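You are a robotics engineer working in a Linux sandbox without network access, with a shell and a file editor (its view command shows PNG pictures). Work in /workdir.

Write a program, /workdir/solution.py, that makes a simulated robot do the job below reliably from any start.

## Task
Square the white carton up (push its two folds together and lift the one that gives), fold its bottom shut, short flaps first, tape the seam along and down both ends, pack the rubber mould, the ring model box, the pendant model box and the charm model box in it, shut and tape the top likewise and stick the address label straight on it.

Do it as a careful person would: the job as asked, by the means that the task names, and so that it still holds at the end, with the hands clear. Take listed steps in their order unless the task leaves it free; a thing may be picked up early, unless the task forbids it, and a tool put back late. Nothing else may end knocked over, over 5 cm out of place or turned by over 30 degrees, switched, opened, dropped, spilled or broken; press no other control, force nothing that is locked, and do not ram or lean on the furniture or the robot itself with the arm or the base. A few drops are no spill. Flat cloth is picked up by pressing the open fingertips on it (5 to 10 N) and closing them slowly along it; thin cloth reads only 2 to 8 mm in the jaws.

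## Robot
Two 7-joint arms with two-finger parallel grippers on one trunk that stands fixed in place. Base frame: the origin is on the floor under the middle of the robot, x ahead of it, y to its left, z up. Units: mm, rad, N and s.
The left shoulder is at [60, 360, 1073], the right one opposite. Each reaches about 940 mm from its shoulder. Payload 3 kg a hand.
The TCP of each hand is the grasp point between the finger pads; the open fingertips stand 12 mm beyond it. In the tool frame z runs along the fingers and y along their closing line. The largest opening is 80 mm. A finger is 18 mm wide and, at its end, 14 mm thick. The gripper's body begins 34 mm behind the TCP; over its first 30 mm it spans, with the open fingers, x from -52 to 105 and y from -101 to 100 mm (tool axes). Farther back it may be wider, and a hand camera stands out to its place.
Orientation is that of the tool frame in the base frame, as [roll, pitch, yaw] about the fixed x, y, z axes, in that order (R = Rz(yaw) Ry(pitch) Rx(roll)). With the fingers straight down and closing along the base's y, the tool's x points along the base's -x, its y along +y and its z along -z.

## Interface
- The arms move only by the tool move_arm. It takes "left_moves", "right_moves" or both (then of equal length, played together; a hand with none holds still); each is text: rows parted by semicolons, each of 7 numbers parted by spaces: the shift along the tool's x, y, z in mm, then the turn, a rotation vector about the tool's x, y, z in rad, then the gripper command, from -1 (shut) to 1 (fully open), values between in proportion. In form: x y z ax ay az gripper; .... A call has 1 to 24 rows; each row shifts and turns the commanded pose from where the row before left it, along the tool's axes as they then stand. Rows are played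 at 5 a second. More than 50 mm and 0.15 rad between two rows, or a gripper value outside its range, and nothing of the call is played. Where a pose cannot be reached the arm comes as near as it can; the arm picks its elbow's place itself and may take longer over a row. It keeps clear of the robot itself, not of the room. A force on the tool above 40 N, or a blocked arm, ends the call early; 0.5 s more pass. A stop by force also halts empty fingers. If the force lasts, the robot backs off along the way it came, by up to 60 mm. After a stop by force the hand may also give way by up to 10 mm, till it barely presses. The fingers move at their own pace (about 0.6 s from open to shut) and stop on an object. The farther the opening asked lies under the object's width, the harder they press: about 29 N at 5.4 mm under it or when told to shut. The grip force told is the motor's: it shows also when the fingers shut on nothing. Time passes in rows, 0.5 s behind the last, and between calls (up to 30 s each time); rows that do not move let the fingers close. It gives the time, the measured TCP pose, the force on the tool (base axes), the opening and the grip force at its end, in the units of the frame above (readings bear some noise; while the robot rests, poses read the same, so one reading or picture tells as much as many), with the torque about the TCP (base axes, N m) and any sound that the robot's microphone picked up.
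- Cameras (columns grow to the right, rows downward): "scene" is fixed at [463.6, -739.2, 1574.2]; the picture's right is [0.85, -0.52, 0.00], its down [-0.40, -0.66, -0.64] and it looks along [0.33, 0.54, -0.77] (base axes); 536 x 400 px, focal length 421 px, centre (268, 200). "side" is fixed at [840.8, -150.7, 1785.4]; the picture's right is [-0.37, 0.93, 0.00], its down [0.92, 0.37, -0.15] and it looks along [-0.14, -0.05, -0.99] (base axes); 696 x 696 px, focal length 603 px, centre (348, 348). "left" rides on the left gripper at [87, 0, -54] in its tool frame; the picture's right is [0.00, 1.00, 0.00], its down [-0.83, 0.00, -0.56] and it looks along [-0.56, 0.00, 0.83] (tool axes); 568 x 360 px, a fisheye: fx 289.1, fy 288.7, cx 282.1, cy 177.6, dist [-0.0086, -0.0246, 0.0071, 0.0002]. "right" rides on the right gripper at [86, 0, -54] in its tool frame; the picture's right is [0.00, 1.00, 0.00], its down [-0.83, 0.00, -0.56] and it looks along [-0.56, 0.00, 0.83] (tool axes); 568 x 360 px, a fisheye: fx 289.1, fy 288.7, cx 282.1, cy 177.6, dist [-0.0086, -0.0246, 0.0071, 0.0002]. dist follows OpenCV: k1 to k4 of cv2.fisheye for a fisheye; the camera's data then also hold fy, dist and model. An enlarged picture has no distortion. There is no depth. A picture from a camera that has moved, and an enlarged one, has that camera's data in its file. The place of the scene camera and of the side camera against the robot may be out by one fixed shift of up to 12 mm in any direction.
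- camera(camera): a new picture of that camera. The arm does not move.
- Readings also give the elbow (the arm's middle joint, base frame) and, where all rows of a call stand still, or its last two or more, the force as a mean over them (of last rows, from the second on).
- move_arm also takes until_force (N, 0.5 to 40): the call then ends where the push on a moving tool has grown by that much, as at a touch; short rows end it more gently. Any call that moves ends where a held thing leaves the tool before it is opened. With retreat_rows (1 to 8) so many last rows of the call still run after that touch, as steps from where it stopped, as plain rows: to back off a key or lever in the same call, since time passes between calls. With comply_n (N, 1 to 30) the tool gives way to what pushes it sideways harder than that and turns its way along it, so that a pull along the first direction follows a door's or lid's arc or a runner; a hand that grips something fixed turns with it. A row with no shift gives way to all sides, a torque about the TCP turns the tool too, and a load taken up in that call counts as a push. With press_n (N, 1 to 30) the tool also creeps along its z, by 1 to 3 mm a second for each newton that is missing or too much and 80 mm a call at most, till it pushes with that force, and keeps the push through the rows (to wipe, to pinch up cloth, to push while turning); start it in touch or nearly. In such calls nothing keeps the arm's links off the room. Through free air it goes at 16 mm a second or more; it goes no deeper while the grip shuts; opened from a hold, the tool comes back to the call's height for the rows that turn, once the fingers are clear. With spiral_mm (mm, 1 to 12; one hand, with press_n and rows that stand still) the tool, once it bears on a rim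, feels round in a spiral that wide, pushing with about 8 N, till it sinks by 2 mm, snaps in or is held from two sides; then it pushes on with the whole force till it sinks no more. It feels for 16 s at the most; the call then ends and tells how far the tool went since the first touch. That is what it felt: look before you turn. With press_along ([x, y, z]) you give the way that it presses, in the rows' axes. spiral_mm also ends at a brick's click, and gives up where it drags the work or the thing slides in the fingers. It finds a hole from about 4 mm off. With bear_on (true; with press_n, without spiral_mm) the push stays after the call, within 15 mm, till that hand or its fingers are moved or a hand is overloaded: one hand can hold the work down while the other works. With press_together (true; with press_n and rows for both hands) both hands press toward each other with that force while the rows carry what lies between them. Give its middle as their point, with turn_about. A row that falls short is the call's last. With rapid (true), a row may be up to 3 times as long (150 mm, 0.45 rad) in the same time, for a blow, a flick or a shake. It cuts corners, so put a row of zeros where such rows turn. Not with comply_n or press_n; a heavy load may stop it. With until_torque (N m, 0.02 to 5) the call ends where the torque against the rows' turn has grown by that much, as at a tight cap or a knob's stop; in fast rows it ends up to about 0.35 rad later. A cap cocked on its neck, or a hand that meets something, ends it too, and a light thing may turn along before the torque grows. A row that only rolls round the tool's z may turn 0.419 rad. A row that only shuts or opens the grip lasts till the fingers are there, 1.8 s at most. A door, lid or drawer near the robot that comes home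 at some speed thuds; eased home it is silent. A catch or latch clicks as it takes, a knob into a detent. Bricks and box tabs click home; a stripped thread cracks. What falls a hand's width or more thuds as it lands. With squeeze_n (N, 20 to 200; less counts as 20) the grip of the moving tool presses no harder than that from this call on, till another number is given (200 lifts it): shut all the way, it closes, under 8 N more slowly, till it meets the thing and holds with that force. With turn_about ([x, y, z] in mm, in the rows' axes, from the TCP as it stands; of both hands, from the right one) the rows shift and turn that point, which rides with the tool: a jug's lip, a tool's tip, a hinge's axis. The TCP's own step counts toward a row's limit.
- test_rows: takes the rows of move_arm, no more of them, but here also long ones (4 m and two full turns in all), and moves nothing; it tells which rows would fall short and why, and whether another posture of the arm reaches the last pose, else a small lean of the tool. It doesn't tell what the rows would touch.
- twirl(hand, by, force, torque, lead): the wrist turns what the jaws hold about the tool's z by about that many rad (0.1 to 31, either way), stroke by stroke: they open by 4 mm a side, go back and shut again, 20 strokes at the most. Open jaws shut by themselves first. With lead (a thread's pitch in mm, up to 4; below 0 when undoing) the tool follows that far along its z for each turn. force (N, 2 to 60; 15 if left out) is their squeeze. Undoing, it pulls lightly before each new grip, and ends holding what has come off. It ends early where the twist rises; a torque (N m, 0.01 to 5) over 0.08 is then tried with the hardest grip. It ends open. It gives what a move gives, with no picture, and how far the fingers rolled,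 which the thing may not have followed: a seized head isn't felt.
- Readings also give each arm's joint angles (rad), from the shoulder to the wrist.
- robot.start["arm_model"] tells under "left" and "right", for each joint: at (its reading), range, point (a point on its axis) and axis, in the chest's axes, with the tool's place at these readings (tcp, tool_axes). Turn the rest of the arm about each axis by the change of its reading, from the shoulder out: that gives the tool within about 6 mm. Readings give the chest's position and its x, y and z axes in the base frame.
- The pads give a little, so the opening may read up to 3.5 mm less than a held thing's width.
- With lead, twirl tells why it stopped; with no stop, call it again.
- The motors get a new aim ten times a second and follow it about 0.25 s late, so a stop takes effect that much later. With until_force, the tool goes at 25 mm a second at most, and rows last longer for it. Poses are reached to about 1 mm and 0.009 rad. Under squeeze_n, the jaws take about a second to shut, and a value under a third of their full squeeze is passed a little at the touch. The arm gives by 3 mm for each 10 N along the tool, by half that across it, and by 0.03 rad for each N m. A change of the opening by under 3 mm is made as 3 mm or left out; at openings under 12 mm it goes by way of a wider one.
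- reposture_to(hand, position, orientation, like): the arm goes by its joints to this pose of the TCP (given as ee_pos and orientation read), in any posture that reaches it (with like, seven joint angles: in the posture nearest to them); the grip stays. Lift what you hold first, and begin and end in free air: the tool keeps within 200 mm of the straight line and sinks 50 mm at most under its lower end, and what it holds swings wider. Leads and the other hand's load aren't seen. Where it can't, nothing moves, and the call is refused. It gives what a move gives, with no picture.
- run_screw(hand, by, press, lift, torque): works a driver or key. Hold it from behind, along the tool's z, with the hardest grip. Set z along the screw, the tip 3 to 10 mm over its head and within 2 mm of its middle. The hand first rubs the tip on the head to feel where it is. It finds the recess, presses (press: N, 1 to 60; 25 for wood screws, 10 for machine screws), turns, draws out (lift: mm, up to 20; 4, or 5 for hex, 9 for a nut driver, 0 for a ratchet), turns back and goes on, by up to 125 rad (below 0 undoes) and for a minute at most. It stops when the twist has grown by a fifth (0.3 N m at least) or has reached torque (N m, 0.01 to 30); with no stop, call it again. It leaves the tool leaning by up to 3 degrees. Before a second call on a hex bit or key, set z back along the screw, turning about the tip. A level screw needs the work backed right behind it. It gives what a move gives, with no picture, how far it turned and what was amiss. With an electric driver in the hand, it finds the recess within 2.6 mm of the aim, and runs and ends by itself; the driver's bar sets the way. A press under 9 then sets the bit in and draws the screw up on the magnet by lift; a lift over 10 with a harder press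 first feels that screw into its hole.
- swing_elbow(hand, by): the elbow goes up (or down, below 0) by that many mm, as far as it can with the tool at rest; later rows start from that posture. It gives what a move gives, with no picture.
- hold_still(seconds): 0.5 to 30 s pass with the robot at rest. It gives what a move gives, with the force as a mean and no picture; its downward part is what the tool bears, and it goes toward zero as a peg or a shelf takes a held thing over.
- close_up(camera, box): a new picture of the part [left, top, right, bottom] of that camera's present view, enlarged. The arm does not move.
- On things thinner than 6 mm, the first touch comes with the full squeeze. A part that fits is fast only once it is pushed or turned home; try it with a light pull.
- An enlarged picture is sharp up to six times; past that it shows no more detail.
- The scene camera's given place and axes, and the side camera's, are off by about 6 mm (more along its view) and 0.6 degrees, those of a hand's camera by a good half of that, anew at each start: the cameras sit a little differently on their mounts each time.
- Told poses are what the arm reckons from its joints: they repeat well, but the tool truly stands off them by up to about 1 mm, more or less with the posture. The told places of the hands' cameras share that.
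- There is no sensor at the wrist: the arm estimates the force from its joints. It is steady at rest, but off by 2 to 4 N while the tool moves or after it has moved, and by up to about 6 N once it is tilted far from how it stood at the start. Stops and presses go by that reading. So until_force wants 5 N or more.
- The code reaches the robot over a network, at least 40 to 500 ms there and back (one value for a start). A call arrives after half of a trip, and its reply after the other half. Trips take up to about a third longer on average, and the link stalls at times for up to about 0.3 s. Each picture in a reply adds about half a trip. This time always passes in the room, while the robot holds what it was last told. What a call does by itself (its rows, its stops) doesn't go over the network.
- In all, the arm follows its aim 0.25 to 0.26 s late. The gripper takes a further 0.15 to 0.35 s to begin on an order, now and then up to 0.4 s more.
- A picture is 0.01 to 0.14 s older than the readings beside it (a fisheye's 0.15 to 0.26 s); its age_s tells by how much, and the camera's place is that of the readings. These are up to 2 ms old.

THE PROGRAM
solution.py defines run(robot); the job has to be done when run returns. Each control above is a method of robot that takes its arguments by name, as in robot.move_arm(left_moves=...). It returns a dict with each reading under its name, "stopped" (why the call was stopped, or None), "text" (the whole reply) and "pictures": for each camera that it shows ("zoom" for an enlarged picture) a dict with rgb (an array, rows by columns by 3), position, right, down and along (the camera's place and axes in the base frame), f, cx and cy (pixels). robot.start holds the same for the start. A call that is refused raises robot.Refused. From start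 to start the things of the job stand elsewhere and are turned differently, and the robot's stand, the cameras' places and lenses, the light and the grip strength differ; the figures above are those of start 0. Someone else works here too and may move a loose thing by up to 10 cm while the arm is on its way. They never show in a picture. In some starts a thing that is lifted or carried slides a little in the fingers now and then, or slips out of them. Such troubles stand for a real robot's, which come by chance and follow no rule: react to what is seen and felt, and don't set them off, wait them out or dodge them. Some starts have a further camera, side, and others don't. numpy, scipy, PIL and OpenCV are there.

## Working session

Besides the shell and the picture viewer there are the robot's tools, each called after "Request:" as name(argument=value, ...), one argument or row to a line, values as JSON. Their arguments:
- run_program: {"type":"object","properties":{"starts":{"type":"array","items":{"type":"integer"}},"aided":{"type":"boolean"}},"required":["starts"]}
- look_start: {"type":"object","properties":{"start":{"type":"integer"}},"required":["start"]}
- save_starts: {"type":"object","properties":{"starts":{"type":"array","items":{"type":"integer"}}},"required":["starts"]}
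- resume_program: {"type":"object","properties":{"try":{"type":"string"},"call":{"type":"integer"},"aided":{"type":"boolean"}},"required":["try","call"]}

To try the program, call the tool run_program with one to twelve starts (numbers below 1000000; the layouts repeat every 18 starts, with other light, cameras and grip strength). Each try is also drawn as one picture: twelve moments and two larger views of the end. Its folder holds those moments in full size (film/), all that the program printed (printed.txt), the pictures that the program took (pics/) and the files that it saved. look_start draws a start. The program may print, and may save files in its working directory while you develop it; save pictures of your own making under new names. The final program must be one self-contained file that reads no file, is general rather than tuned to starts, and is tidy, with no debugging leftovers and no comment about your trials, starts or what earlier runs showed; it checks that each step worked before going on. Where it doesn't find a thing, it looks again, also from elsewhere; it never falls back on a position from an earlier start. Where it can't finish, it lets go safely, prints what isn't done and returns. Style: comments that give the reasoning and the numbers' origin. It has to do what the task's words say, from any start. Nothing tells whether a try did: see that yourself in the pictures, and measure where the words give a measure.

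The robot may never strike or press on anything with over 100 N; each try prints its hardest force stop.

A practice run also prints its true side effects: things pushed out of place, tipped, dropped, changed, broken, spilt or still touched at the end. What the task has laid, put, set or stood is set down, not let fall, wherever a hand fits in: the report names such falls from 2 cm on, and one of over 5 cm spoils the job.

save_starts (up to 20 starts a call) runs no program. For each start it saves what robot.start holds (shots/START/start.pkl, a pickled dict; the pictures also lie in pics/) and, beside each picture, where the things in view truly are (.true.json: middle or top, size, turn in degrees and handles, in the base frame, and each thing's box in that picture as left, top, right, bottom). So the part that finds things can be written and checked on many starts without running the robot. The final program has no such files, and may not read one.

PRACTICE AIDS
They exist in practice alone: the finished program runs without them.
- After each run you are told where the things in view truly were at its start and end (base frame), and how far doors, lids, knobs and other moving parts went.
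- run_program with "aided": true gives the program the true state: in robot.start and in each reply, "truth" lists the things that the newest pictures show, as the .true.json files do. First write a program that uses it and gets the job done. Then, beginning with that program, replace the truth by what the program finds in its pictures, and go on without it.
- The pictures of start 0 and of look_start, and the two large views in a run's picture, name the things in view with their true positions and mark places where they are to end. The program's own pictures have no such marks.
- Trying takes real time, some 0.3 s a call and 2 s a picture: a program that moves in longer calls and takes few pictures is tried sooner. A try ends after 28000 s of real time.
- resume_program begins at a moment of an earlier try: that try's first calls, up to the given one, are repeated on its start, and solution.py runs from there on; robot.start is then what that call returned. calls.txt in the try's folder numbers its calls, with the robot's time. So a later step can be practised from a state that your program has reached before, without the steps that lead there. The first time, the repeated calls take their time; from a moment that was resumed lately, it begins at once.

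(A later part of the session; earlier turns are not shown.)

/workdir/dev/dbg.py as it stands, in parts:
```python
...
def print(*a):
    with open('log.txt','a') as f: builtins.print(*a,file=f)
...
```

```bash
cd /workdir && cat dev/base2.py && cat dev/e0.py dev/e1.py dev/off.py tmp/k4.py
```

```text
import numpy as np, cv2, time, json, pickle
from scipy.spatial.transform import Rotation as Rot
A=lambda *v: np.array(v,float)
X,Y,Z=np.eye(3)
def rpy(o): return Rot.from_euler('xyz',o).as_matrix()
def unit(v):
    v=np.asarray(v,float); return v/np.linalg.norm(v)
def rot(ax,deg): return Rot.from_rotvec(unit(ax)*np.radians(deg)).as_matrix()
def rvec(R): return Rot.from_matrix(R).as_rotvec()
def rmat(v): return Rot.from_rotvec(v).as_matrix()
def frame(z,y=None,x=None):
    z=unit(z)
    if y is None: y=np.cross(z,x)
    y=np.asarray(y,float); y=unit(y-z*(y@z)); return np.column_stack([np.cross(y,z),y,z])
def proj(c,P):
    d=np.asarray(P,float)-c['position']; x,y,z=d@c['right'],d@c['down'],d@c['along']
    if c.get('model')=='fisheye':
        r=np.hypot(x,y)+1e-9; t=np.arctan2(r,z); k=c['dist']; td=t*(1+k[0]*t**2+k[1]*t**4+k[2]*t**6+k[3]*t**8)
        return np.stack([c['cx']+c['f']*td*x/r,c['cy']+c['fy']*td*y/r],-1)
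    return np.stack([c['cx']+c['f']*x/z,c['cy']+c.get('fy',c['f'])*y/z],-1)
def campose(pos,target,right):
    al=unit(np.array(target,float)-pos); r=np.array(right,float); r=unit(r-al*(r@al)); dn=np.cross(al,r)
    R=np.column_stack([r,dn,al])@np.array([[0,1,0],[-0.828,0,-0.561],[-0.561,0,0.828]])
    R=Rot.from_matrix(R).as_matrix()
    return np.array(pos)-R@[86.5,0,-54],R
class Arm:
    def __init__(s,start,h):
        m=start['arm_model'][h]; o=np.array(start['chest position']); C=np.array(start['chest axes']).T
        s.q0=np.array(m['at']); s.lo,s.hi=np.array(m['range']).T; s.P=np.array(m['point'])@C.T+o
        s.A=np.array([unit(C@a) for a in m['axis']]); s.K=np.array([np.cross(np.eye(3),a) for a in s.A]); s.KK=s.K@s.K
        s.tcp=C@m['tcp']+o; s.R=Rot.from_matrix(C@np.array(m['tool_axes']).T).as_matrix(); s.side=np.sign(s.P[0,1])
    def fk(s,Q):
        Q=np.atleast_2d(Q); n=len(Q); R=np.tile(np.eye(3),(n,1,1)); t=np.zeros((n,3)); P=np.empty((n,7,3)); Ax=np.empty((n,7,3))
        for i in range(7):
            P[:,i]=R@s.P[i]+t; Ax[:,i]=R@s.A[i]; a=(Q[:,i]-s.q0[i])[:,None,None]
            R=R@(np.eye(3)+np.sin(a)*s.K[i]+(1-np.cos(a))*s.KK[i]); t=P[:,i]-R@s.P[i]
        return R@s.tcp+t,R@s.R,P,Ax
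    def track(s,Q,p,R,it):
        for _ in range(it):
            p1,R1,P,Ax=s.fk(Q)
            e=np.hstack([(p-p1)/1000,Rot.from_matrix(R@R1.transpose(0,2,1)).as_rotvec()*0.3])
            J=np.concatenate([np.cross(Ax,p1[:,None]-P)/1000,Ax*0.3],2)
            d=(J@np.linalg.solve(J.transpose(0,2,1)@J+1e-5*np.eye(6),e[:,:,None]))[:,:,0]
            Q=Q+d*np.minimum(1,0.4/(np.abs(d).max(1,keepdims=True)+1e-9))
        return Q,np.linalg.norm(e,axis=1)*1000,P,J
    def margin(s,Q,err,P,J):
        m=np.minimum(Q-s.lo,s.hi-Q); m[:,3]=np.minimum((s.hi[3]-Q[:,3])*1.5,Q[:,3]-0.6)
        sv=np.linalg.svd(J,compute_uv=False)[:,-1]
        M=np.column_stack([m,sv*8-0.1,(P[:,3,2]-900)/300,(P[:,3,1]*s.side-120)/300,(P[:,5,2]-820)/200,np.where(err>3,-1,9)])
        return M
    def rate(s,Q,path,full=False):
        M=9
        for p,R in path:
            Q,err,P,J=s.track(Q,p,R,3); M=np.minimum(M,s.margin(Q,err,P,J))
        return (M if full else M.min(1)),Q
    def postures(s,p,R,n=48):
        Q=np.random.default_rng(1).uniform([-1.5,-0.8,-1.5,1,-2.5,0,-3.4],[1.5,1.4,1.5,2.8,2.5,3,1.9],(n,7))
        Q,err,P,J=s.track(Q,p,R,30); mid=(s.lo+s.hi)/2; Q=mid+(Q-mid+np.pi)%(2*np.pi)-np.pi
        return Q[s.margin(Q,err,P,J).min(1)>-0.2]
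    def plan(s,path,q=None,n=64):
        path=dense(path); Q=s.postures(*path[0],n)
        if q is not None: Q=np.vstack([Q,s.track(np.array([q]),*path[0],30)[0]])
        if not len(Q): return -9,None,None
        M,_=s.rate(Q,path,True); m=M.min(1)
        sc=np.minimum(m,0.5)+0.1*np.minimum(M,0.8).mean(1)-(0 if q is None else 0.04*np.linalg.norm(Q-q,axis=1))
        k=np.argmax(sc); return m[k],Q[k],M[k].argmin()
def dense(path,step=50,astep=0.2):
    out=[(np.array(path[0][0],float),path[0][1])]
    for w in path[1:]:
        p0,R0=out[-1]; p=np.array(w[0],float); rv=rvec(R0.T@w[1]); n=int(max(np.linalg.norm(p-p0)/step,np.linalg.norm(rv)/astep))+1
        out+=[(p0+(p-p0)*i/n,R0@rmat(rv*i/n)) for i in range(1,n+1)]
    return out
class B:
    def __init__(s,robot):
        s.r=robot; s.last=robot.hold_still(seconds=0.5); s.g={h:s.last[h+'_opening'] if s.last[h+'_finger_force']<15 else 0 for h in('left','right')}
        s.cmd={h:s.pose(h) for h in s.g}; s.n=0; s.arm={h:Arm(ARM if 'arm_model' not in robot.start else robot.start,h) for h in s.g}; s.cams={}; s.camref={}
        for c,p in robot.start['pictures'].items():
            if c!='zoom' and (s.last['time']<3 or c not in s.g): s.note(c,p)
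    def note(s,c,p):
        s.cams[c]=p
        if c in s.g: s.camref[c]=s.pose(c)
    def pose(s,h): return np.array(s.last[h+'_ee_pos'],float),rpy(s.last[h+'_orientation'])
    def F(s,h): return np.array(s.last[h+'_force'])
    def mv(s,left=None,right=None,step=40,astep=0.14,rest=0,**kw):
        W={h:(w if isinstance(w,list) else [w]) for h,w in(('left',left),('right',right)) if w is not None}
        N=max(len(w) for w in W.values()); cur={h:(*s.cmd[h],s.g[h]) for h in W}; seq={h:[] for h in W}
        for k in range(N):
            nx={}
            for h in W:
                w=tuple(W[h][min(k,len(W[h])-1)])+(None,None)
                nx[h]=tuple(c if v is None else (np.asarray(v,float) if i<2 else v) for i,(c,v) in enumerate(zip(cur[h],w)))
            n=max(1,int(np.ceil(max(max(np.linalg.norm(nx[h][0]-cur[h][0])/step,np.linalg.norm(rvec(cur[h][1].T@nx[h][1]))/astep) for h in W))))
            for h in W:
                rv=rvec(cur[h][1].T@nx[h][1])
                for i in range(1,n+1): seq[h].append((cur[h][0]+(nx[h][0]-cur[h][0])*i/n,cur[h][1]@rmat(rv*i/n),nx[h][2]))
            cur=nx
        for h in W: seq[h]+=[seq[h][-1]]*rest
        N=len(seq[h])
        for i in range(0,N,24):
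            a={}
            for h in W:
                p,R=s.base(h); rows=[]
                for p1,R1,g in seq[h][i:i+24]:
                    rows.append(' '.join('%.4f'%x for x in [*(R.T@(p1-p)),*rvec(R.T@R1),np.clip(g/40-1,-1,1)])); p,R=p1,R1
                a[h+'_moves']=';'.join(rows); s.cmd[h]=(p,R); s.g[h]=g
            s.last=s.r.move_arm(**a,**kw)
            for k,v in s.last.items():
                if k not in s.r.start and 'allow' not in k and k not in('truth',) and 'mean' not in k and 'still pr' not in k and not k.startswith('stop'): print('   !',k,':',v)
            for h in W:
                if s.last['stopped'] or (i+24>=N and (kw.get('press_n') or kw.get('comply_n'))) or h+' hand out of' in s.last['text']: s.cmd[h]=s.pose(h)
            for h in W:
                e=np.linalg.norm(s.cmd[h][0]-s.pose(h)[0]); ea=np.linalg.norm(rvec(s.cmd[h][1].T@s.pose(h)[1]))
                if (e>3 or ea>0.05) and np.linalg.norm(s.F(h))<5: print('   OFF',h,(s.pose(h)[0]-s.cmd[h][0]).round(1),round(ea,3)); s.cmd[h]=s.pose(h)
            if s.last['stopped']: print('   STOP',s.last['stopped'][:90]); break
            if ' hand out of' in s.last['text']: break
        return s.last
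    def base(s,h): return s.cmd[h]
    def go(s,h,p=None,R=None,g=None,**kw): return s.mv(**{h:(p,R,g)},**kw)
    def rel(s,h,d,R=None,g=None,**kw): return s.go(h,s.cmd[h][0]+d,R,g,**kw)
    def grip(s,h,g,**kw): return s.go(h,None,None,g,**kw)
    def repost(s,h,p,R,like=None):
        kw={} if like is None else {'like':[float(x) for x in like]}
        s.last=s.r.reposture_to(hand=h,position=[float(x) for x in p],orientation=Rot.from_matrix(R).as_euler('xyz').tolist(),**kw)
        s.cmd[h]=s.pose(h)
    def q(s,h): return np.array(s.last[h+'_joint angles'])
    def to(s,h,path):
        m,q,k=s.arm[h].plan(path,s.q(h)); print('  plan',h,round(m,2),k,None if q is None else q.round(2)); t=s.last['time']
        s.repost(h,*path[0][:2],like=q); print('   got',s.q(h).round(2),'%.1fs'%(s.last['time']-t),s.last['stopped'] or '')
    def wait(s,t): s.last=s.r.hold_still(seconds=t)
    def st(s,tag,hs=('left','right')):
        print(tag,'t=%.1f'%s.last['time'],' | '.join('%s p%s F%s o%.1f'%(h[0],s.last[h+'_ee_pos'],s.last[h+'_force'],s.last[h+'_opening']) for h in hs))
    def cam(s,c):
        if c not in s.cams: s.note(c,s.r.camera(camera=c)['pictures'][c])
        p=dict(s.cams[c])
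        if c in('left','right'):
            p0,R0=s.camref[c]; p1,R1=s.pose(c);M=R1@R0.T
            p['position']=p1+M@(p['position']-p0)
            for k in('right','down','along'): p[k]=M@p[k]
        return p
    def keep(s,c,z,name):
        im=z['rgb'][:,:,::-1]
        if c in('left','right'): im=im[::-1,::-1]
        s.n+=1; name='v%02d_%s'%(s.n,name)
        cv2.imwrite(name+'.png',im); pickle.dump(dict(z,poses={h:s.pose(h) for h in s.g},truth=s.truth),open(name+'.pkl','wb'))
        return z
    def snap(s,c,name):
        r=s.r.camera(camera=c); s.truth=r.get('truth'); return s.keep(c,r['pictures'][c],name)
    def zoom(s,c,P,rad,name):
        p=s.cam(c); uv=proj(p,[P])[0]; r=rad/np.linalg.norm(np.array(P)-p['position'])*p['f']
        H,W=p['rgb'].shape[:2]
        box=[int(max(0,uv[0]-r)),int(max(0,uv[1]-r)),int(min(W,uv[0]+r)),int(min(H,uv[1]+r))]
        r=s.r.close_up(camera=c,box=box); s.truth=r.get('truth')
        return s.keep(c,r['pictures']['zoom'],name)
    def T(s,tr=None): return {t['name']:t for t in (tr or s.last.get('truth') or [])}
    def tr(s,tag='',tr=None,more=()):
        T=s.T(tr); o=[]
        for n,t in sorted(T.items()):
            if 'now' in t and 'carton' in n: o.append(''.join(w[0] for w in n.replace('back','K').split()[2:])+'=%g'%(round(t['now'],1 if 'wall' in n else 0)+0))
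            elif n=='white carton' or any(m in n for m in more): o.append('%s %s y%s t%s'%(n,t.get('centre',t.get('top')),t['yaw'],t.get('tilt')))
        print('  T',tag,' '.join(o))
import builtins
def print(*a):
    with open('log.txt','a') as f: builtins.print(*a,file=f)
def cframe(b):
    T=b.T(); c=A(*T['white carton']['centre']); c[2]=740
    a=np.radians(T['white carton']['yaw']); u=A(np.cos(a),np.sin(a),0); return c,u,np.cross(Z,u)

np.set_printoptions(suppress=True,linewidth=200)
ARM={'arm_model': {'left': {'at': [0.13526, -0.37106, 0.15516, 2.5138, 0.06597, 0.99571, 0.2433], 'range': [[-2.86234, 2.86234], [-1.72788, 1.72788], [-2.86234, 2.86234], [0.10472, 3.03687], [-2.86234, 2.86234], [-0.57596, 3.12414], [-3.64774, 2.07694]], 'point': [[60.0, 360.0, 0.0], [60.0, 360.0, 0.0], [-53.5, 375.5, 294.5], [20.0, 352.6, 324.0], [374.9, 258.7, 184.3], [374.9, 258.7, 184.3], [460.3, 237.5, 77.4]], 'axis': [[0.0, 0.0, -1.0], [0.1348, 0.9909, 0.0], [0.3593, -0.0489, -0.9319], [0.2759, 0.9596, 0.056], [-0.8145, 0.2024, 0.5437], [0.2416, 0.9704, 0.0007], [-0.0005, -0.0006, 1.0]], 'slides': [False, False, False, False, False, False, False], 'tcp': [460.4, 237.6, -22.6], 'tool_axes': [[-1.0, 0.0007, -0.0005], [0.0007, 1.0, 0.0006], [0.0005, 0.0006, -1.0]]}, 'right': {'at': [0.29828, 0.03718, 0.08447, 2.24659, -0.00506, 0.85626, 0.38432], 'range': [[-2.86234, 2.86234], [-1.72788, 1.72788], [-2.86234, 2.86234], [0.10472, 3.03687], [-2.86234, 2.86234], [-0.57596, 3.12414], [-3.64774, 2.07694]], 'point': [[60.0, -360.0, 0.0], [60.0, -360.0, 0.0], [71.2, -356.5, 315.8], [147.7, -325.8, 312.7], [467.0, -196.6, 124.0], [467.0, -196.6, 124.0], [548.7, -163.5, 17.1]], 'axis': [[0.0, 0.0, 1.0], [-0.2939, 0.9558, 0.0], [0.0355, 0.0109, 0.9993], [-0.3734, 0.9277, 0.0031], [0.701, 0.2843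, -0.654], [-0.3764, 0.9264, -0.0007], [0.0017, -0.0001, -1.0]], 'slides': [False, False, False, False, False, False, False], 'tcp': [548.9, -163.5, -82.9], 'tool_axes': [[-1.0, -0.0016, -0.0017], [-0.0016, 1.0, -0.0001], [0.0017, -0.0001, -1.0]]}}, 'chest position': [-0.1, 0.1, 1073.0], 'chest axes': [[1.0, 0.0004, 0.0], [-0.0004, 1.0, 0.0], [0.0, 0.0, 1.0]]}
def gunpose(roller,t,el,a,flip,back=190,up=0):
    gx=-Z*np.cos(np.radians(el))+t*np.sin(np.radians(el)); gz=np.cross(Z,t); gy=np.cross(gz,gx)
    tz=gx*np.sin(np.radians(a))-gz*np.cos(np.radians(a))
    return roller-back*gx+33.5*gy+up*gz,frame(tz,y=gy*flip)
sin=lambda a: np.sin(np.radians(a)); cos=lambda a: np.cos(np.radians(a))
def lean(d,tilt,flip=1):
    z=unit(d)*sin(tilt)-Z*cos(tilt); return frame(z,y=flip*np.cross(Z,d))
def look(b,name=None,P=None,rad=220,cam='scene'):
    if P is None: r=b.r.camera(camera=cam); b.truth=r['truth']
    else: b.zoom(cam,P,rad,name)
    b.last['truth']=b.truth; b.tr(name)
def square(b,c,u,v,shift=110):
    RL=lean(u,0); RR=lean(-u,-15)
    pl=c-u*117; pr=c+u*277
    b.mv(left=(pl+100*Z,RL,50),right=(pr+100*Z,RR,50))
    b.mv(left=(pl+13.5*Z,),right=(pr+15*Z,))
    b.rel('right',-40*u,until_force=6,step=3)
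    p0=b.cmd['right'][0]; l0=b.cmd['left'][0]
    arc=lambda a,pre=0: p0+150*(cos(a)*u+sin(a)*Z)-(150+pre)*u-5*Z
    b.mv(left=[(l0+3*u,)],right=[(arc(2,3),),(arc(8,3),)],step=3,rest=2)
    L=[];Rr=[]
    for a in [8,8,8,8,10,12,14,16,20]+list(range(24,91,6)):
        pre=np.interp(a,[16,40,90],[10,2,-3]); s=shift*np.clip((a-20)/52,0,1); R=lean(u,np.clip((a-50)*0.25,0,10))
        fold=l0+(s+pre+9)*u; fold[2]=745
        p=l0+(s+pre)*u if a<48 else fold+65*(cos(a)*u+sin(a)*Z)-R@[-52,0,-38]
        L.append((p,R)); Rr.append((arc(a,pre)+s*u+Z*np.interp(a,[20,60],[0,3]),))
    for i,j in((0,4),(4,9),(9,12),(12,15),(15,18),(18,30)):
        b.mv(left=L[i:j],right=Rr[i:j],step=8); b.st('arc'); b.tr()
def plan2(b,h,path):
    m,q,k=b.arm[h].plan(path,b.q(h)); M,Q=b.arm[h].rate(b.q(h)[None],dense([b.cmd[h]]+path),True)
    print('  plan',h,round(m,2),k,'direct',M.min().round(2),M.argmin())
    if M.min()>min(0.15,m-0.02): b.go(h,*path[0][:2])
    else: b.repost(h,*path[0][:2],like=q); print('   reposture',b.q(h).round(2))
def sidefold(b,h,c,u,v,amax=105):
    d=u if h=='left' else -u
    hh=c-105*d-44.5*v+105*Z
    P=lambda a,r,off=15: hh+r*(-v*cos(a)+d*sin(a))+off*(-d*cos(a)-v*sin(a))
    R=lambda a: lean(d*cos(a)+v*sin(a),72,-1)
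    path=[(P(a,45-a*0.2),R(np.clip((a-40)*0.45,0,30))) for a in range(0,amax+1,5)]
    pre=(P(0,45,60),R(0))
    plan2(b,h,[(pre[0]+200*Z,pre[1]),pre]+path); b.go(h,*pre,0)
    for i,j in((0,13),(13,19),(19,30)):
        b.mv(**{h:path[i:j]},step=8,rest=3); b.st('fold'); look(b,cam=h)
    look(b,'fold',c+60*Z)
    b.mv(**{h:path[::-3]+[pre]}); look(b,cam=h)
def standup(b,c,u,v,th):
    m=c+105*Z+105/np.tan(np.radians(th))*u
    def hand(d,beta,gap,lift=0):
        R=rot(u,-beta)@lean(d,72+18*beta/90,-1); p=m-d*(107+gap)+Z*(105*cos(beta)+123*sin(beta)-105+lift)
        return p-R@[0,0,12],R
    D={'left':u,'right':-u}
    for h,d in D.items():
        p,R=hand(d,0,40); plan2(b,h,[(p+200*Z,R),(p,R)]+[hand(d,k,0,10) for k in range(0,91,15)])
    b.mv(**{h:(*hand(d,0,30),40) for h,d in D.items()})
    b.mv(**{h:hand(d,0,-3) for h,d in D.items()},step=8,rest=2); b.st('sq'); look(b)
    b.mv(**{h:[hand(d,k,-3-k/90,15) for k in range(0,46,5)] for h,d in D.items()},step=15); b.st('45'); look(b,'45',c+100*Z)
    b.mv(**{h:[hand(d,k,-3-k/90,15) for k in range(45,91,5)] for h,d in D.items()},step=15); b.st('90'); look(b)
    b.mv(**{h:hand(d,90,-4,1) for h,d in D.items()},step=5); b.st('down'); look(b,'down',c+100*Z)
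    b.mv(**{h:hand(d,90,30,1) for h,d in D.items()},step=4); b.mv(**{h:hand(d,90,50,150) for h,d in D.items()}); look(b,'rel',c+100*Z)
def sframe(b,up=-1):
    T=b.T(); c=A(*T['white carton']['centre']); a=T['white carton']['yaw']; u=rot(Z,a)@X; w=np.cross(Z,u)*-up
    th=[t['now'] for n,t in T.items() if n.endswith(('left wall','right wall'))]; th=th[0] if th else 90
    s=u*cos(th)+w*sin(th); m=c+76.75*s
    return m,u,np.cross(Z,u),th
def tip(P,R): return P-R@[0,0,6],R
def edgeon(d,tilt,cam,back):
    z=d*sin(tilt)-Z*cos(tilt); return frame(z*cos(back)+cam*sin(back),x=cam)
def plan2(b,h,path,top=1100):
    p,R=b.cmd[h]; up=lambda p,z: A(p[0],p[1],max(z,p[2]))
    p1,R1=path[0][:2]
    via=[(up(p,top),R),(up(p1,top),R1)]
    m,q,k=b.arm[h].plan([(up(p1,1200),R1)]+path,b.q(h)); M,Q=b.arm[h].rate(b.q(h)[None],dense([b.cmd[h]]+via+path)[3:],True)
    print('  plan',h,round(m,2),k,'direct',M.min().round(2),M.argmin())
    assert max(m,M.min())>-0.15
    if M.min()>min(0.12,m-0.02): b.mv(**{h:via})
    else: b.go(h,up(p,1200)); b.repost(h,up(p1,1200),R1,like=q); print('   reposture',b.q(h).round(2))
    b.go(h,p1,R1)
def ang(b,name): return b.T()['white carton '+name]['now']
def gunrep(b,tag,M,t):
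    p,R=b.pose('right'); F=b.F('right'); g=b.T().get('red tape gun'); n=np.cross(Z,t); gx=-R[:,0]; ro=p+184.5*gx-33.5*R[:,1]-M; s=''
    if g:
        d=R.T@(A(*g['centre'])-p); h=R.T@(A(*g['handles'][0])-p); s='gun %s %s'%(d.round(0),h.round(0))
    c=b.T().get('white carton')
    print(tag,'ro',A(ro@t,ro@n,ro[2]).round(1),'el %.0f'%np.degrees(np.arctan2(gx@t,-gx[2])),'F',A(F@t,F@n,F[2]).round(1),'Mn %.2f'%(A(*b.last['right_moment'])@n),'o',b.last['right_opening'],'L',b.F('left').round(0),s,c and (c['centre'],c['yaw'],c['tilt']),[x for x in b.T().values() if 'tape' in x['name'] and 'gun' not in x['name']] or '')
def setup(robot):
    rig=Rig(robot)
    rig.room={'table':Block(spot(765,0,0),(800,3000,740)),'leaflet':Block(spot(900,-190,740,0),(193,420,265),True),'feeder':Block(spot(735,122,740,29),(150,120,78))}
    return rig
def clasp(side,roll,tilt,gap,height):
    """carton frame; side=+1 left. roll about y by which the carton has turned"""
    body=Pose(height*Z,turn(Y,roll))
    return (body@Pose(vec(0,side*(78.5+gap),-25),lean(-side*Y,90-tilt))).back(12)+side*Y*9*abs(sin(tilt))
def setup(robot):
    rig=Rig(robot)
    rig.room={'table':Block(spot(765,0,0),(800,3000,740)),'leaflet':Block(spot(900,-190,740,0),(193,420,265),True),'feeder':Block(spot(735,122,740,29),(150,120,78))}
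    return rig
def clasp(side,roll,tilt,gap,height):
    """carton frame; side=+1 left. roll about y by which the carton has turned"""
    body=Pose(height*Z,turn(Y,roll))
    return (body@Pose(vec(0,side*(78.5+gap),-25),lean(-side*Y,90-tilt))).back(12)+side*Y*9*abs(sin(tilt))
def run(robot):
  try:
    rig=setup(robot); snap('side'); C=truecarton(-1); rig.room['carton']=Block(C,(217,157,176))
    L=C@spot(0,-30,174); T=L.p+20*Z
    p=lambda x,z,t=30: L@Pose(vec(x,0,z+9*sin(t)),lean(-X,t)).back(12)
    rig.grip('right',30); rig.travel('right',[p(90,90),p(40,0),p(-50,0,0)]); rig.go('right',p(40,10)); rig.go('right',p(40,-5),until_force=7); rig.shift('right',-5*Z); st('press'); tr('',['address'])
    rig.grip('left',10); st('open'); snap('left','open',None,110,['address'])
    for k in range(7): rig.shift('left',C.R@vec(-3 if k<5 else -10,0,1),step=3,rest=2); st(k); snap('left','b%d'%k if k in(2,6) else None,None,110,['address'])
    rig.shift('left',C.R@vec(-60,0,60)); snap('left','up',None,110,['address'])
    P=L@vec(0,270,130); rig.travel('left',[campose(P,T,-np.cross(T-P,Z))])
    rig.shift('right',12*Z); rig.go('right',p(40,8,0)); rig.go('right',p(40,-3,0),step=4)
    for k in range(3): rig.shift('right',C.R@vec(-28,0,0),step=6); st('wipe',['right']); snap('left','w%d'%k,T,110,['address'])
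    rig.shift('right',100*Z); snap('left','up',T,110,['address']); print(DBG['truth']['address label'])
  except Exception: print(traceback.format_exc())
import glob,pickle,time
exec(''.join(open(f).read() for f in sorted(glob.glob('/workdir/src/*.py'))))
np.set_printoptions(suppress=True,linewidth=200,precision=2)
START=pickle.load(open('/workdir/shots/13/start.pkl','rb'))
ARMS={h:Arm(START,h) for h in HANDS}
TABLE=Block(spot(765,0,0),(800,3000,740))
def rate(h,paths,tries=48,blocks=None):
    return ARMS[h].postures(subdivide(paths,50,.2),blocks or [TABLE],tries)
exec(open('/workdir/dev/off.py').read())
xs=(500,550,600,650,700); ys=(-100,-170,-240,-310); yaws=(-45,-25,-5,15)
W=[spot(x,y,740,a) for x in xs for a in yaws for y in ys]
def m(h,path,z): return rate(h,[(P+z*Z)@path for P in W],32)[1]
half=np.array([[-108.5,-78.5,-RIM],[108.5,78.5,LID]])
a=Pose(RIM*Z); b=Pose(108.5*Z,turn(Y,90)); c=Pose(LID*Z,turn(Y,180))
E={}
for z in(123,50):
    E['tape%d'%z]=m('right',taping(),z)
E['tapeB']=np.minimum(m('right',taping(15,-50),123),m('right',taping(15,-50),50))
E['closeR']=np.min([m('right',p,z) for z in(123,50) for p in(creasing(1)[::6]+creasing(-1)[::6]+holding_short_flaps(),folding('right',(0,45,90)))],0)
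E['closeL']=np.min([m('left',p,z) for z in(123,50) for p in(holding_long_flaps(),folding('left',(0,45,90)))],0)
E['steady']=np.min([m('left',steadying(),z) for z in(123,50)],0)
E['flip']=np.min([m(h,sum(rolling(*k,half,h),[]),0) for h in HANDS for k in((a,b,vec(0,78.5,20)),(b,c,vec(-32,78.5,-65)))],0)
E['pack+']=m('left',packing(33,1),50); E['pack-']=m('left',packing(-33,-1),50)
L=spot(0,33,LID)
E['label']=np.minimum(np.max([m('left',L@[labelling(f,30,120),labelling(f,45,4)],50) for f in(1,-1)],0),m('right',L@[fingertips(vec(90,0,90),-X,30),fingertips(vec(40,0,0),-X,30)],50))
ks=list(E)
for i in range(0,len(ks),5):
    print('   '.join('%-19s'%k for k in ks[i:i+5]))
    for r in range(5): print(' | '.join(' '.join(''.join('.' if v<=0 else str(min(9,int(v*10))) for v in g) for g in E[k].reshape(5,4,4)[r]) for k in ks[i:i+5]),xs[r])
```

View /workdir/tmp/layouts.png

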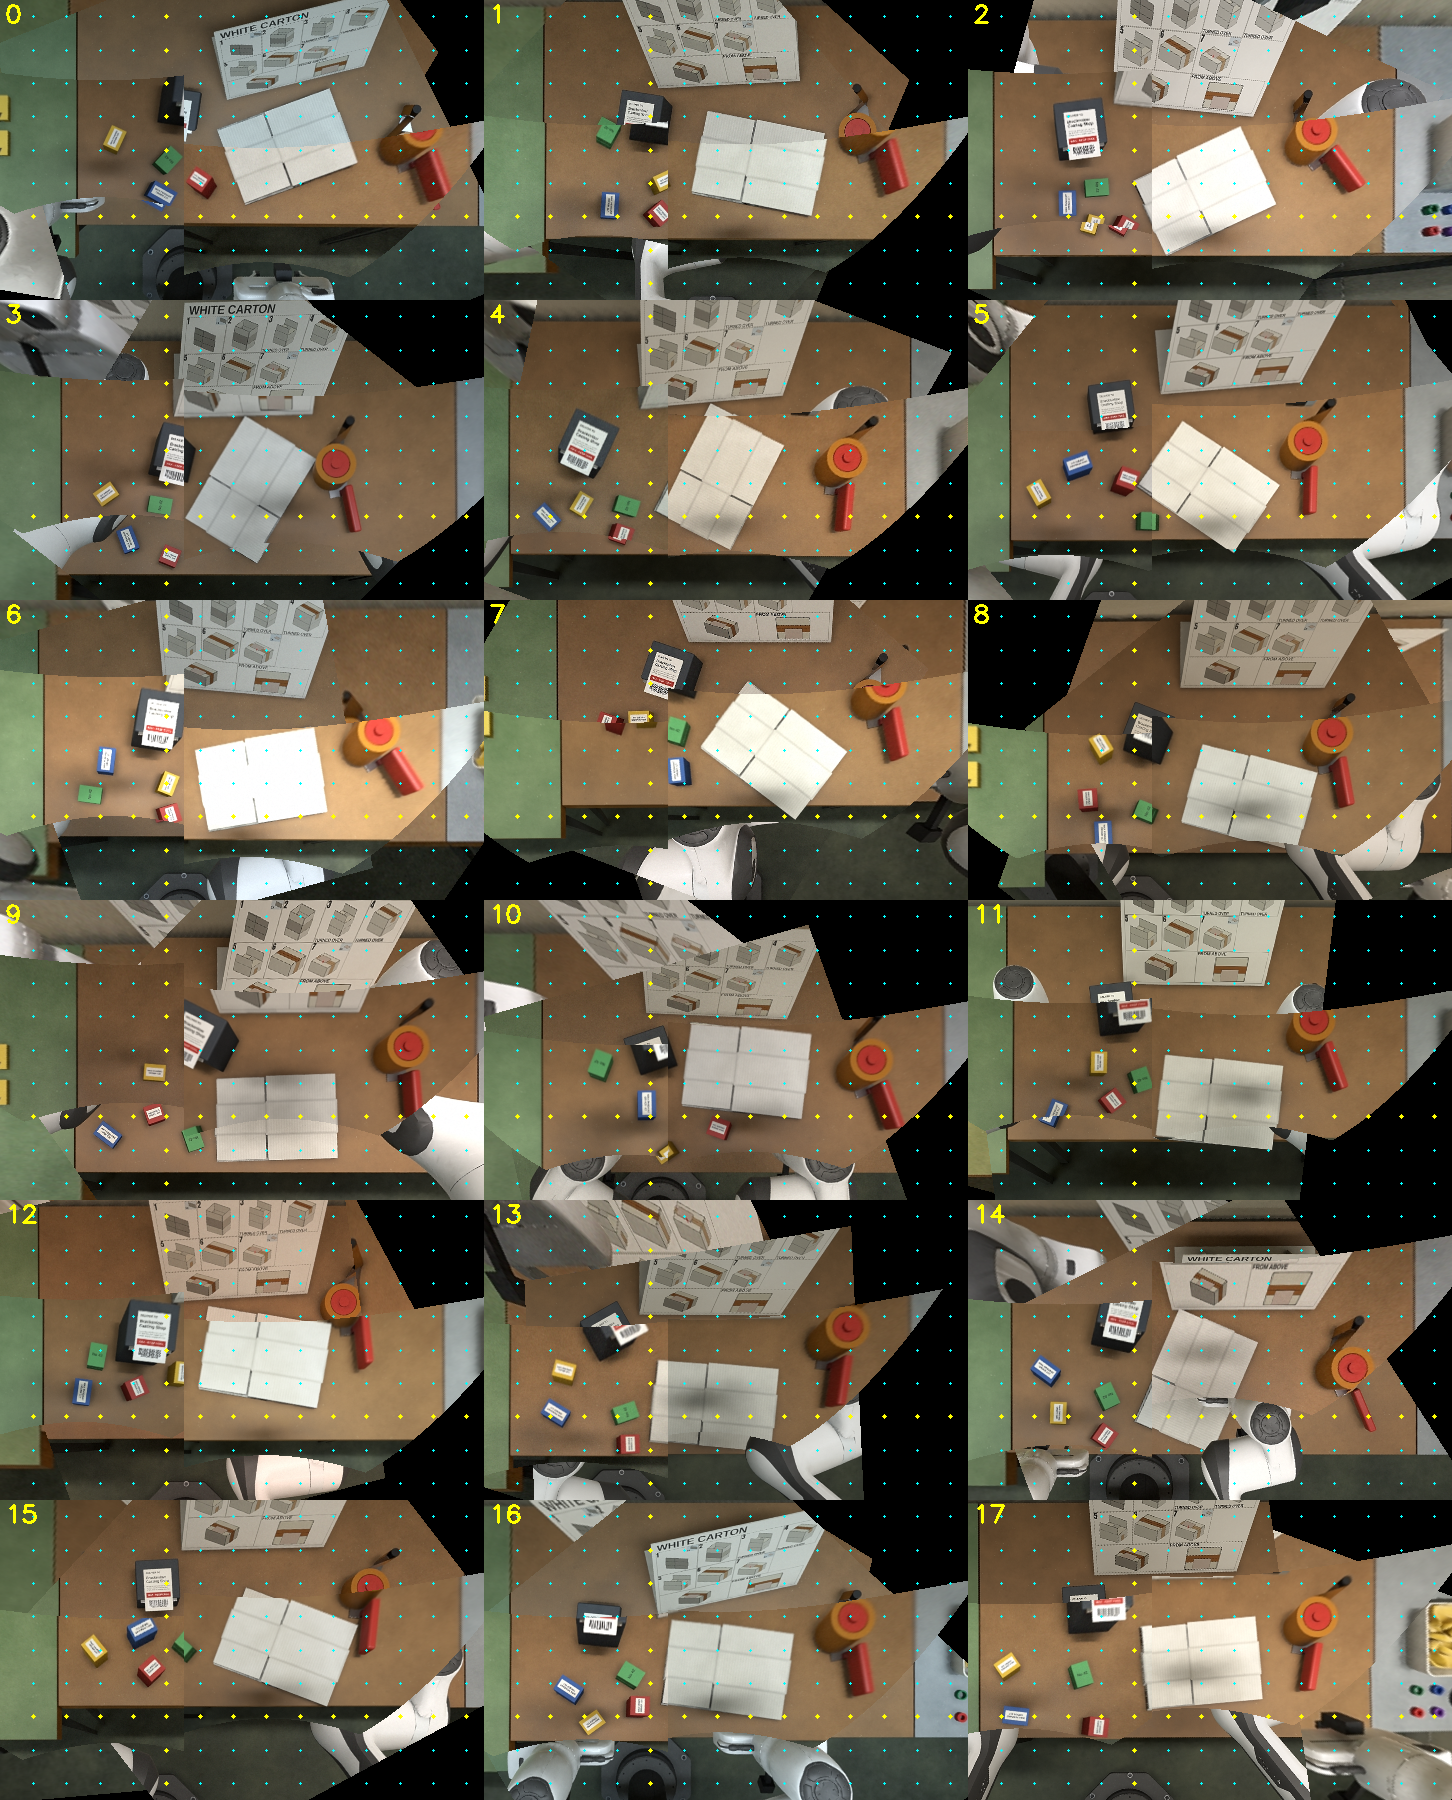

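View /workdir/start0/pics/000_scene.png

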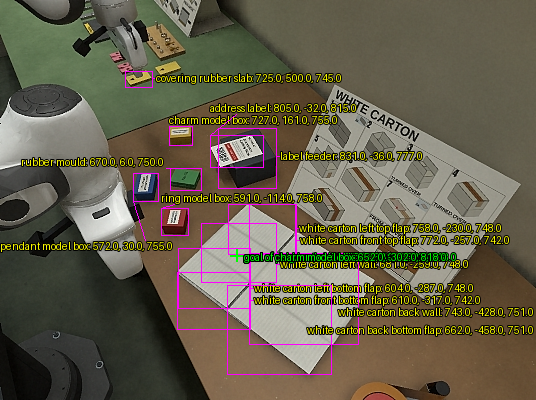

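```bash
cd /workdir && cat > tmp/t1.py <<'E'
import json,glob
for s in range(18):
    T={}
    for f in glob.glob(f'shots/{s}/pics/*.true.json'):
        for t in json.load(open(f))['things']: T[t['name']]=t
    if s==0:
        for n,t in T.items(): print({k:v for k,v in t.items() if k!='box'})
    print(s,' | '.join('%s %s %s'%(n.split()[0 if 'model' in n else -1],[int(x) for x in t.get('centre',t.get('top'))][:2],t.get('yaw')) for n,t in sorted(T.items()) if 'carton ' not in n and any(k in n for k in ('model box','rubber mould','carton','gun','label','leaflet','table','bench'))))
E
python3 tmp/t1.py | cut -c1-330
```

```text
{'name': 'white carton', 'centre': [691.0, -287.0, 742.0], 'size': [210.0, 96.0, 4.0], 'yaw': -70.0, 'tilt': 0, 'foot_top_z': [740.0, 743.0]}
{'name': 'rubber mould', 'centre': [670.0, 6.0, 750.0], 'size': [48.0, 66.0, 21.0], 'yaw': 47.0, 'tilt': 0, 'foot_top_z': [740.0, 761.0]}
{'name': 'white carton inside', 'top': [652.0, -302.0, 818.0], 'size': [198.0, 138.0], 'yaw': -70.0}
{'name': 'ring model box', 'centre': [591.0, -114.0, 758.0], 'size': [52.0, 52.0, 36.0], 'yaw': 56.0, 'tilt': 0, 'foot_top_z': [740.0, 776.0]}
{'name': 'pendant model box', 'centre': [572.0, 30.0, 755.0], 'size': [70.0, 48.0, 30.0], 'yaw': -119.0, 'tilt': 0, 'foot_top_z': [740.0, 770.0]}
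{'name': 'charm model box', 'centre': [727.0, 161.0, 755.0], 'size': [60.0, 45.0, 30.0], 'yaw': -25.0, 'tilt': 0, 'foot_top_z': [740.0, 770.0]}
{'name': 'address label', 'centre': [805.0, -32.0, 815.0], 'size': [76.0, 114.0, 0.0], 'yaw': -98.0, 'tilt': 0, 'foot_top_z': [814.0, 816.0]}
{'name': 'white carton left bottom flap', 'centre': [604.0, -287.0, 748.0], 'handles': [[584.0, -320.0, 749.0]], 'moves': 'turns', 'axis': [0.35, -0.94, 0.03], 'pivot': [639.0, -274.0, 748.0], 'now': 0.0, 'shut_open': [90.0, 0.0]}
{'name': 'white carton front bottom flap', 'centre': [610.0, -317.0, 742.0], 'handles': [[571.0, -295.0, 742.0]], 'moves': 'turns', 'axis': [-0.35, 0.94, 0.0], 'pivot': [646.0, -304.0, 742.0], 'now': 0.0, 'shut_open': [90.0, 0.0]}
{'name': 'white carton left wall', 'centre': [681.0, -259.0, 748.0], 'moves': 'turns', 'axis': [-0.94, -0.35, 0.0], 'pivot': [707.0, -329.0, 749.0], 'now': 2.0, 'shut_open': [90.0, 0.0]}
{'name': 'white carton back bottom flap', 'centre': [662.0, -458.0, 751.0], 'handles': [[646.0, -500.0, 751.0]], 'moves': 'turns', 'axis': [0.35, -0.94, 0.0], 'pivot': [698.0, -444.0, 751.0], 'now': 0.0, 'shut_open': [90.0, 0.0]}
{'name': 'label feeder', 'centre': [831.0, -36.0, 777.0], 'size': [120.0, 118.0, 75.0], 'yaw': -98.0, 'tilt': 0, 'foot_top_z': [740.0, 815.0]}
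{'name': 'white carton left top flap', 'centre': [758.0, -230.0, 748.0], 'handles': [[786.0, -220.0, 748.0]], 'moves': 'turns', 'axis': [-0.35, 0.94, -0.03], 'pivot': [722.0, -244.0, 748.0], 'now': 0.0, 'shut_open': [90.0, 0.0]}
{'name': 'white carton back wall', 'centre': [743.0, -428.0, 751.0], 'moves': 'turns', 'axis': [-0.94, -0.35, 0.0], 'pivot': [780.0, -526.0, 749.0], 'now': 178.0, 'shut_open': [90.0, 0.0]}
{'name': 'white carton front top flap', 'centre': [772.0, -257.0, 742.0], 'handles': [[800.0, -247.0, 742.0]], 'moves': 'turns', 'axis': [0.35, -0.94, 0.0], 'pivot': [736.0, -270.0, 742.0], 'now': 0.0, 'shut_open': [90.0, 0.0]}
{'name': 'covering rubber slab', 'centre': [725.0, 500.0, 745.0], 'size': [48.0, 73.0, 10.0], 'yaw': -90.0, 'tilt': 0, 'foot_top_z': [740.0, 750.0]}
0 label [805, -32] -98.0 | charm [727, 161] -25.0 | feeder [831, -36] -98.0 | pendant [572, 30] -119.0 | ring [591, -114] 56.0 | mould [670, 6] 47.0 | carton [691, -287] -70.0
1 label [750, 8] -99.0 | charm [598, -23] 115.0 | feeder [776, 4] -99.0 | pendant [529, 130] 177.0 | ring [506, -6] -138.0 | mould [746, 132] 62.0 | carton [669, -246] -101.0
2 label [700, 172] -83.0 | charm [476, 132] 164.0 | feeder [726, 175] -83.0 | pendant [541, 205] 1.0 | ring [472, 45] -29.0 | mould [586, 121] -176.0 | carton [540, -135] -65.0
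3 label [640, -5] -103.0 | charm [566, 181] 125.0 | feeder [665, -11] -103.0 | pendant [434, 122] 21.0 | gun [597, -507] 12.0 | ring [385, -1] -112.0 | mould [535, 27] -10.0 | carton [519, -210] -31.0
4 label [657, 210] -115.0 | charm [530, 208] -31.0 | feeder [681, 199] -115.0 | pendant [493, 306] -137.0 | ring [442, 94] -19.0 | mould [526, 73] 163.0 | carton [550, -173] -27.0
5 label [780, 72] -82.0 | charm [561, 283] 29.0 | pendant [641, 177] 110.0 | ring [596, 45] -110.0 | mould [487, -33] -2.0 | carton [637, -156] -125.0
6 label [731, 45] -99.0 | charm [595, 5] -22.0 | feeder [757, 41] -99.0 | pendant [663, 181] -7.0 | ring [508, 1] -163.0 | mould [567, 229] -8.0 | carton [596, -206] -80.0
7 label [896, -77] -109.0 | charm [788, 16] 92.0 | pendant [630, -89] 5.0 | ring [775, 106] -19.0 | mould [749, -81] -107.0
8 label [702, -20] -111.0 | charm [692, 109] 31.0 | feeder [726, -29] -111.0 | pendant [446, 103] -177.0 | ring [541, 145] -176.0 | mould [511, -22] -22.0 | carton [574, -265] -105.0
9 label [681, -118] -117.0 | charm [628, 43] -95.0 | pendant [442, 172] -127.0 | ring [503, 37] -71.0 | mould [432, -77] 109.0 | carton [493, -248] -88.0
10 label [665, -14] -71.0 | charm [401, -49] 125.0 | feeder [690, -6] -71.0 | pendant [528, 21] -179.0 | ring [468, -210] 70.0 | mould [643, 147] 69.0 | carton [652, -209] -97.0
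11 label [777, 49] -83.0 | charm [652, 116] -1.0 | pendant [510, 238] -22.0 | ring [544, 78] -142.0 | mould [607, -11] 109.0 | carton [552, -180] -96.0
12 label [688, 95] -96.0 | charm [625, -21] -6.0 | feeder [714, 93] -96.0 | pendant [572, 256] 173.0 | ring [583, 108] -157.0 | mould [679, 213] -100.0 | carton [692, -215] -100.0
13 label [719, 113] -61.0 | charm [623, 258] -105.0 | pendant [506, 281] 59.0 | ring [417, 76] 2.0 | mould [510, 80] 19.0 | carton [541, -111] -96.0
14 label [728, 75] -103.0 | charm [509, 232] 178.0 | pendant [629, 267] -126.0 | ring [446, 104] 145.0 | mould [559, 93] 115.0 | carton [534, -145] -23.0
15 label [856, 33] -87.0 | charm [681, 209] -141.0 | pendant [736, 79] 118.0 | ring [623, 55] 133.0 | mould [703, -53] -41.0 | carton [738, -282] -111.0
16 label [744, 157] -95.0 | charm [487, 177] 126.0 | pendant [579, 242] 57.0 | ring [531, 50] -2.0 | mould [626, 67] -31.0 | carton [653, -147] -98.0
17 label [775, 150] -86.0 | charm [641, 387] 125.0 | feeder [801, 152] -86.0 | pendant [503, 363] 83.0 | ring [472, 141] -6.0 | mould [621, 177] -73.0 | carton [654, -116] -85.0
```

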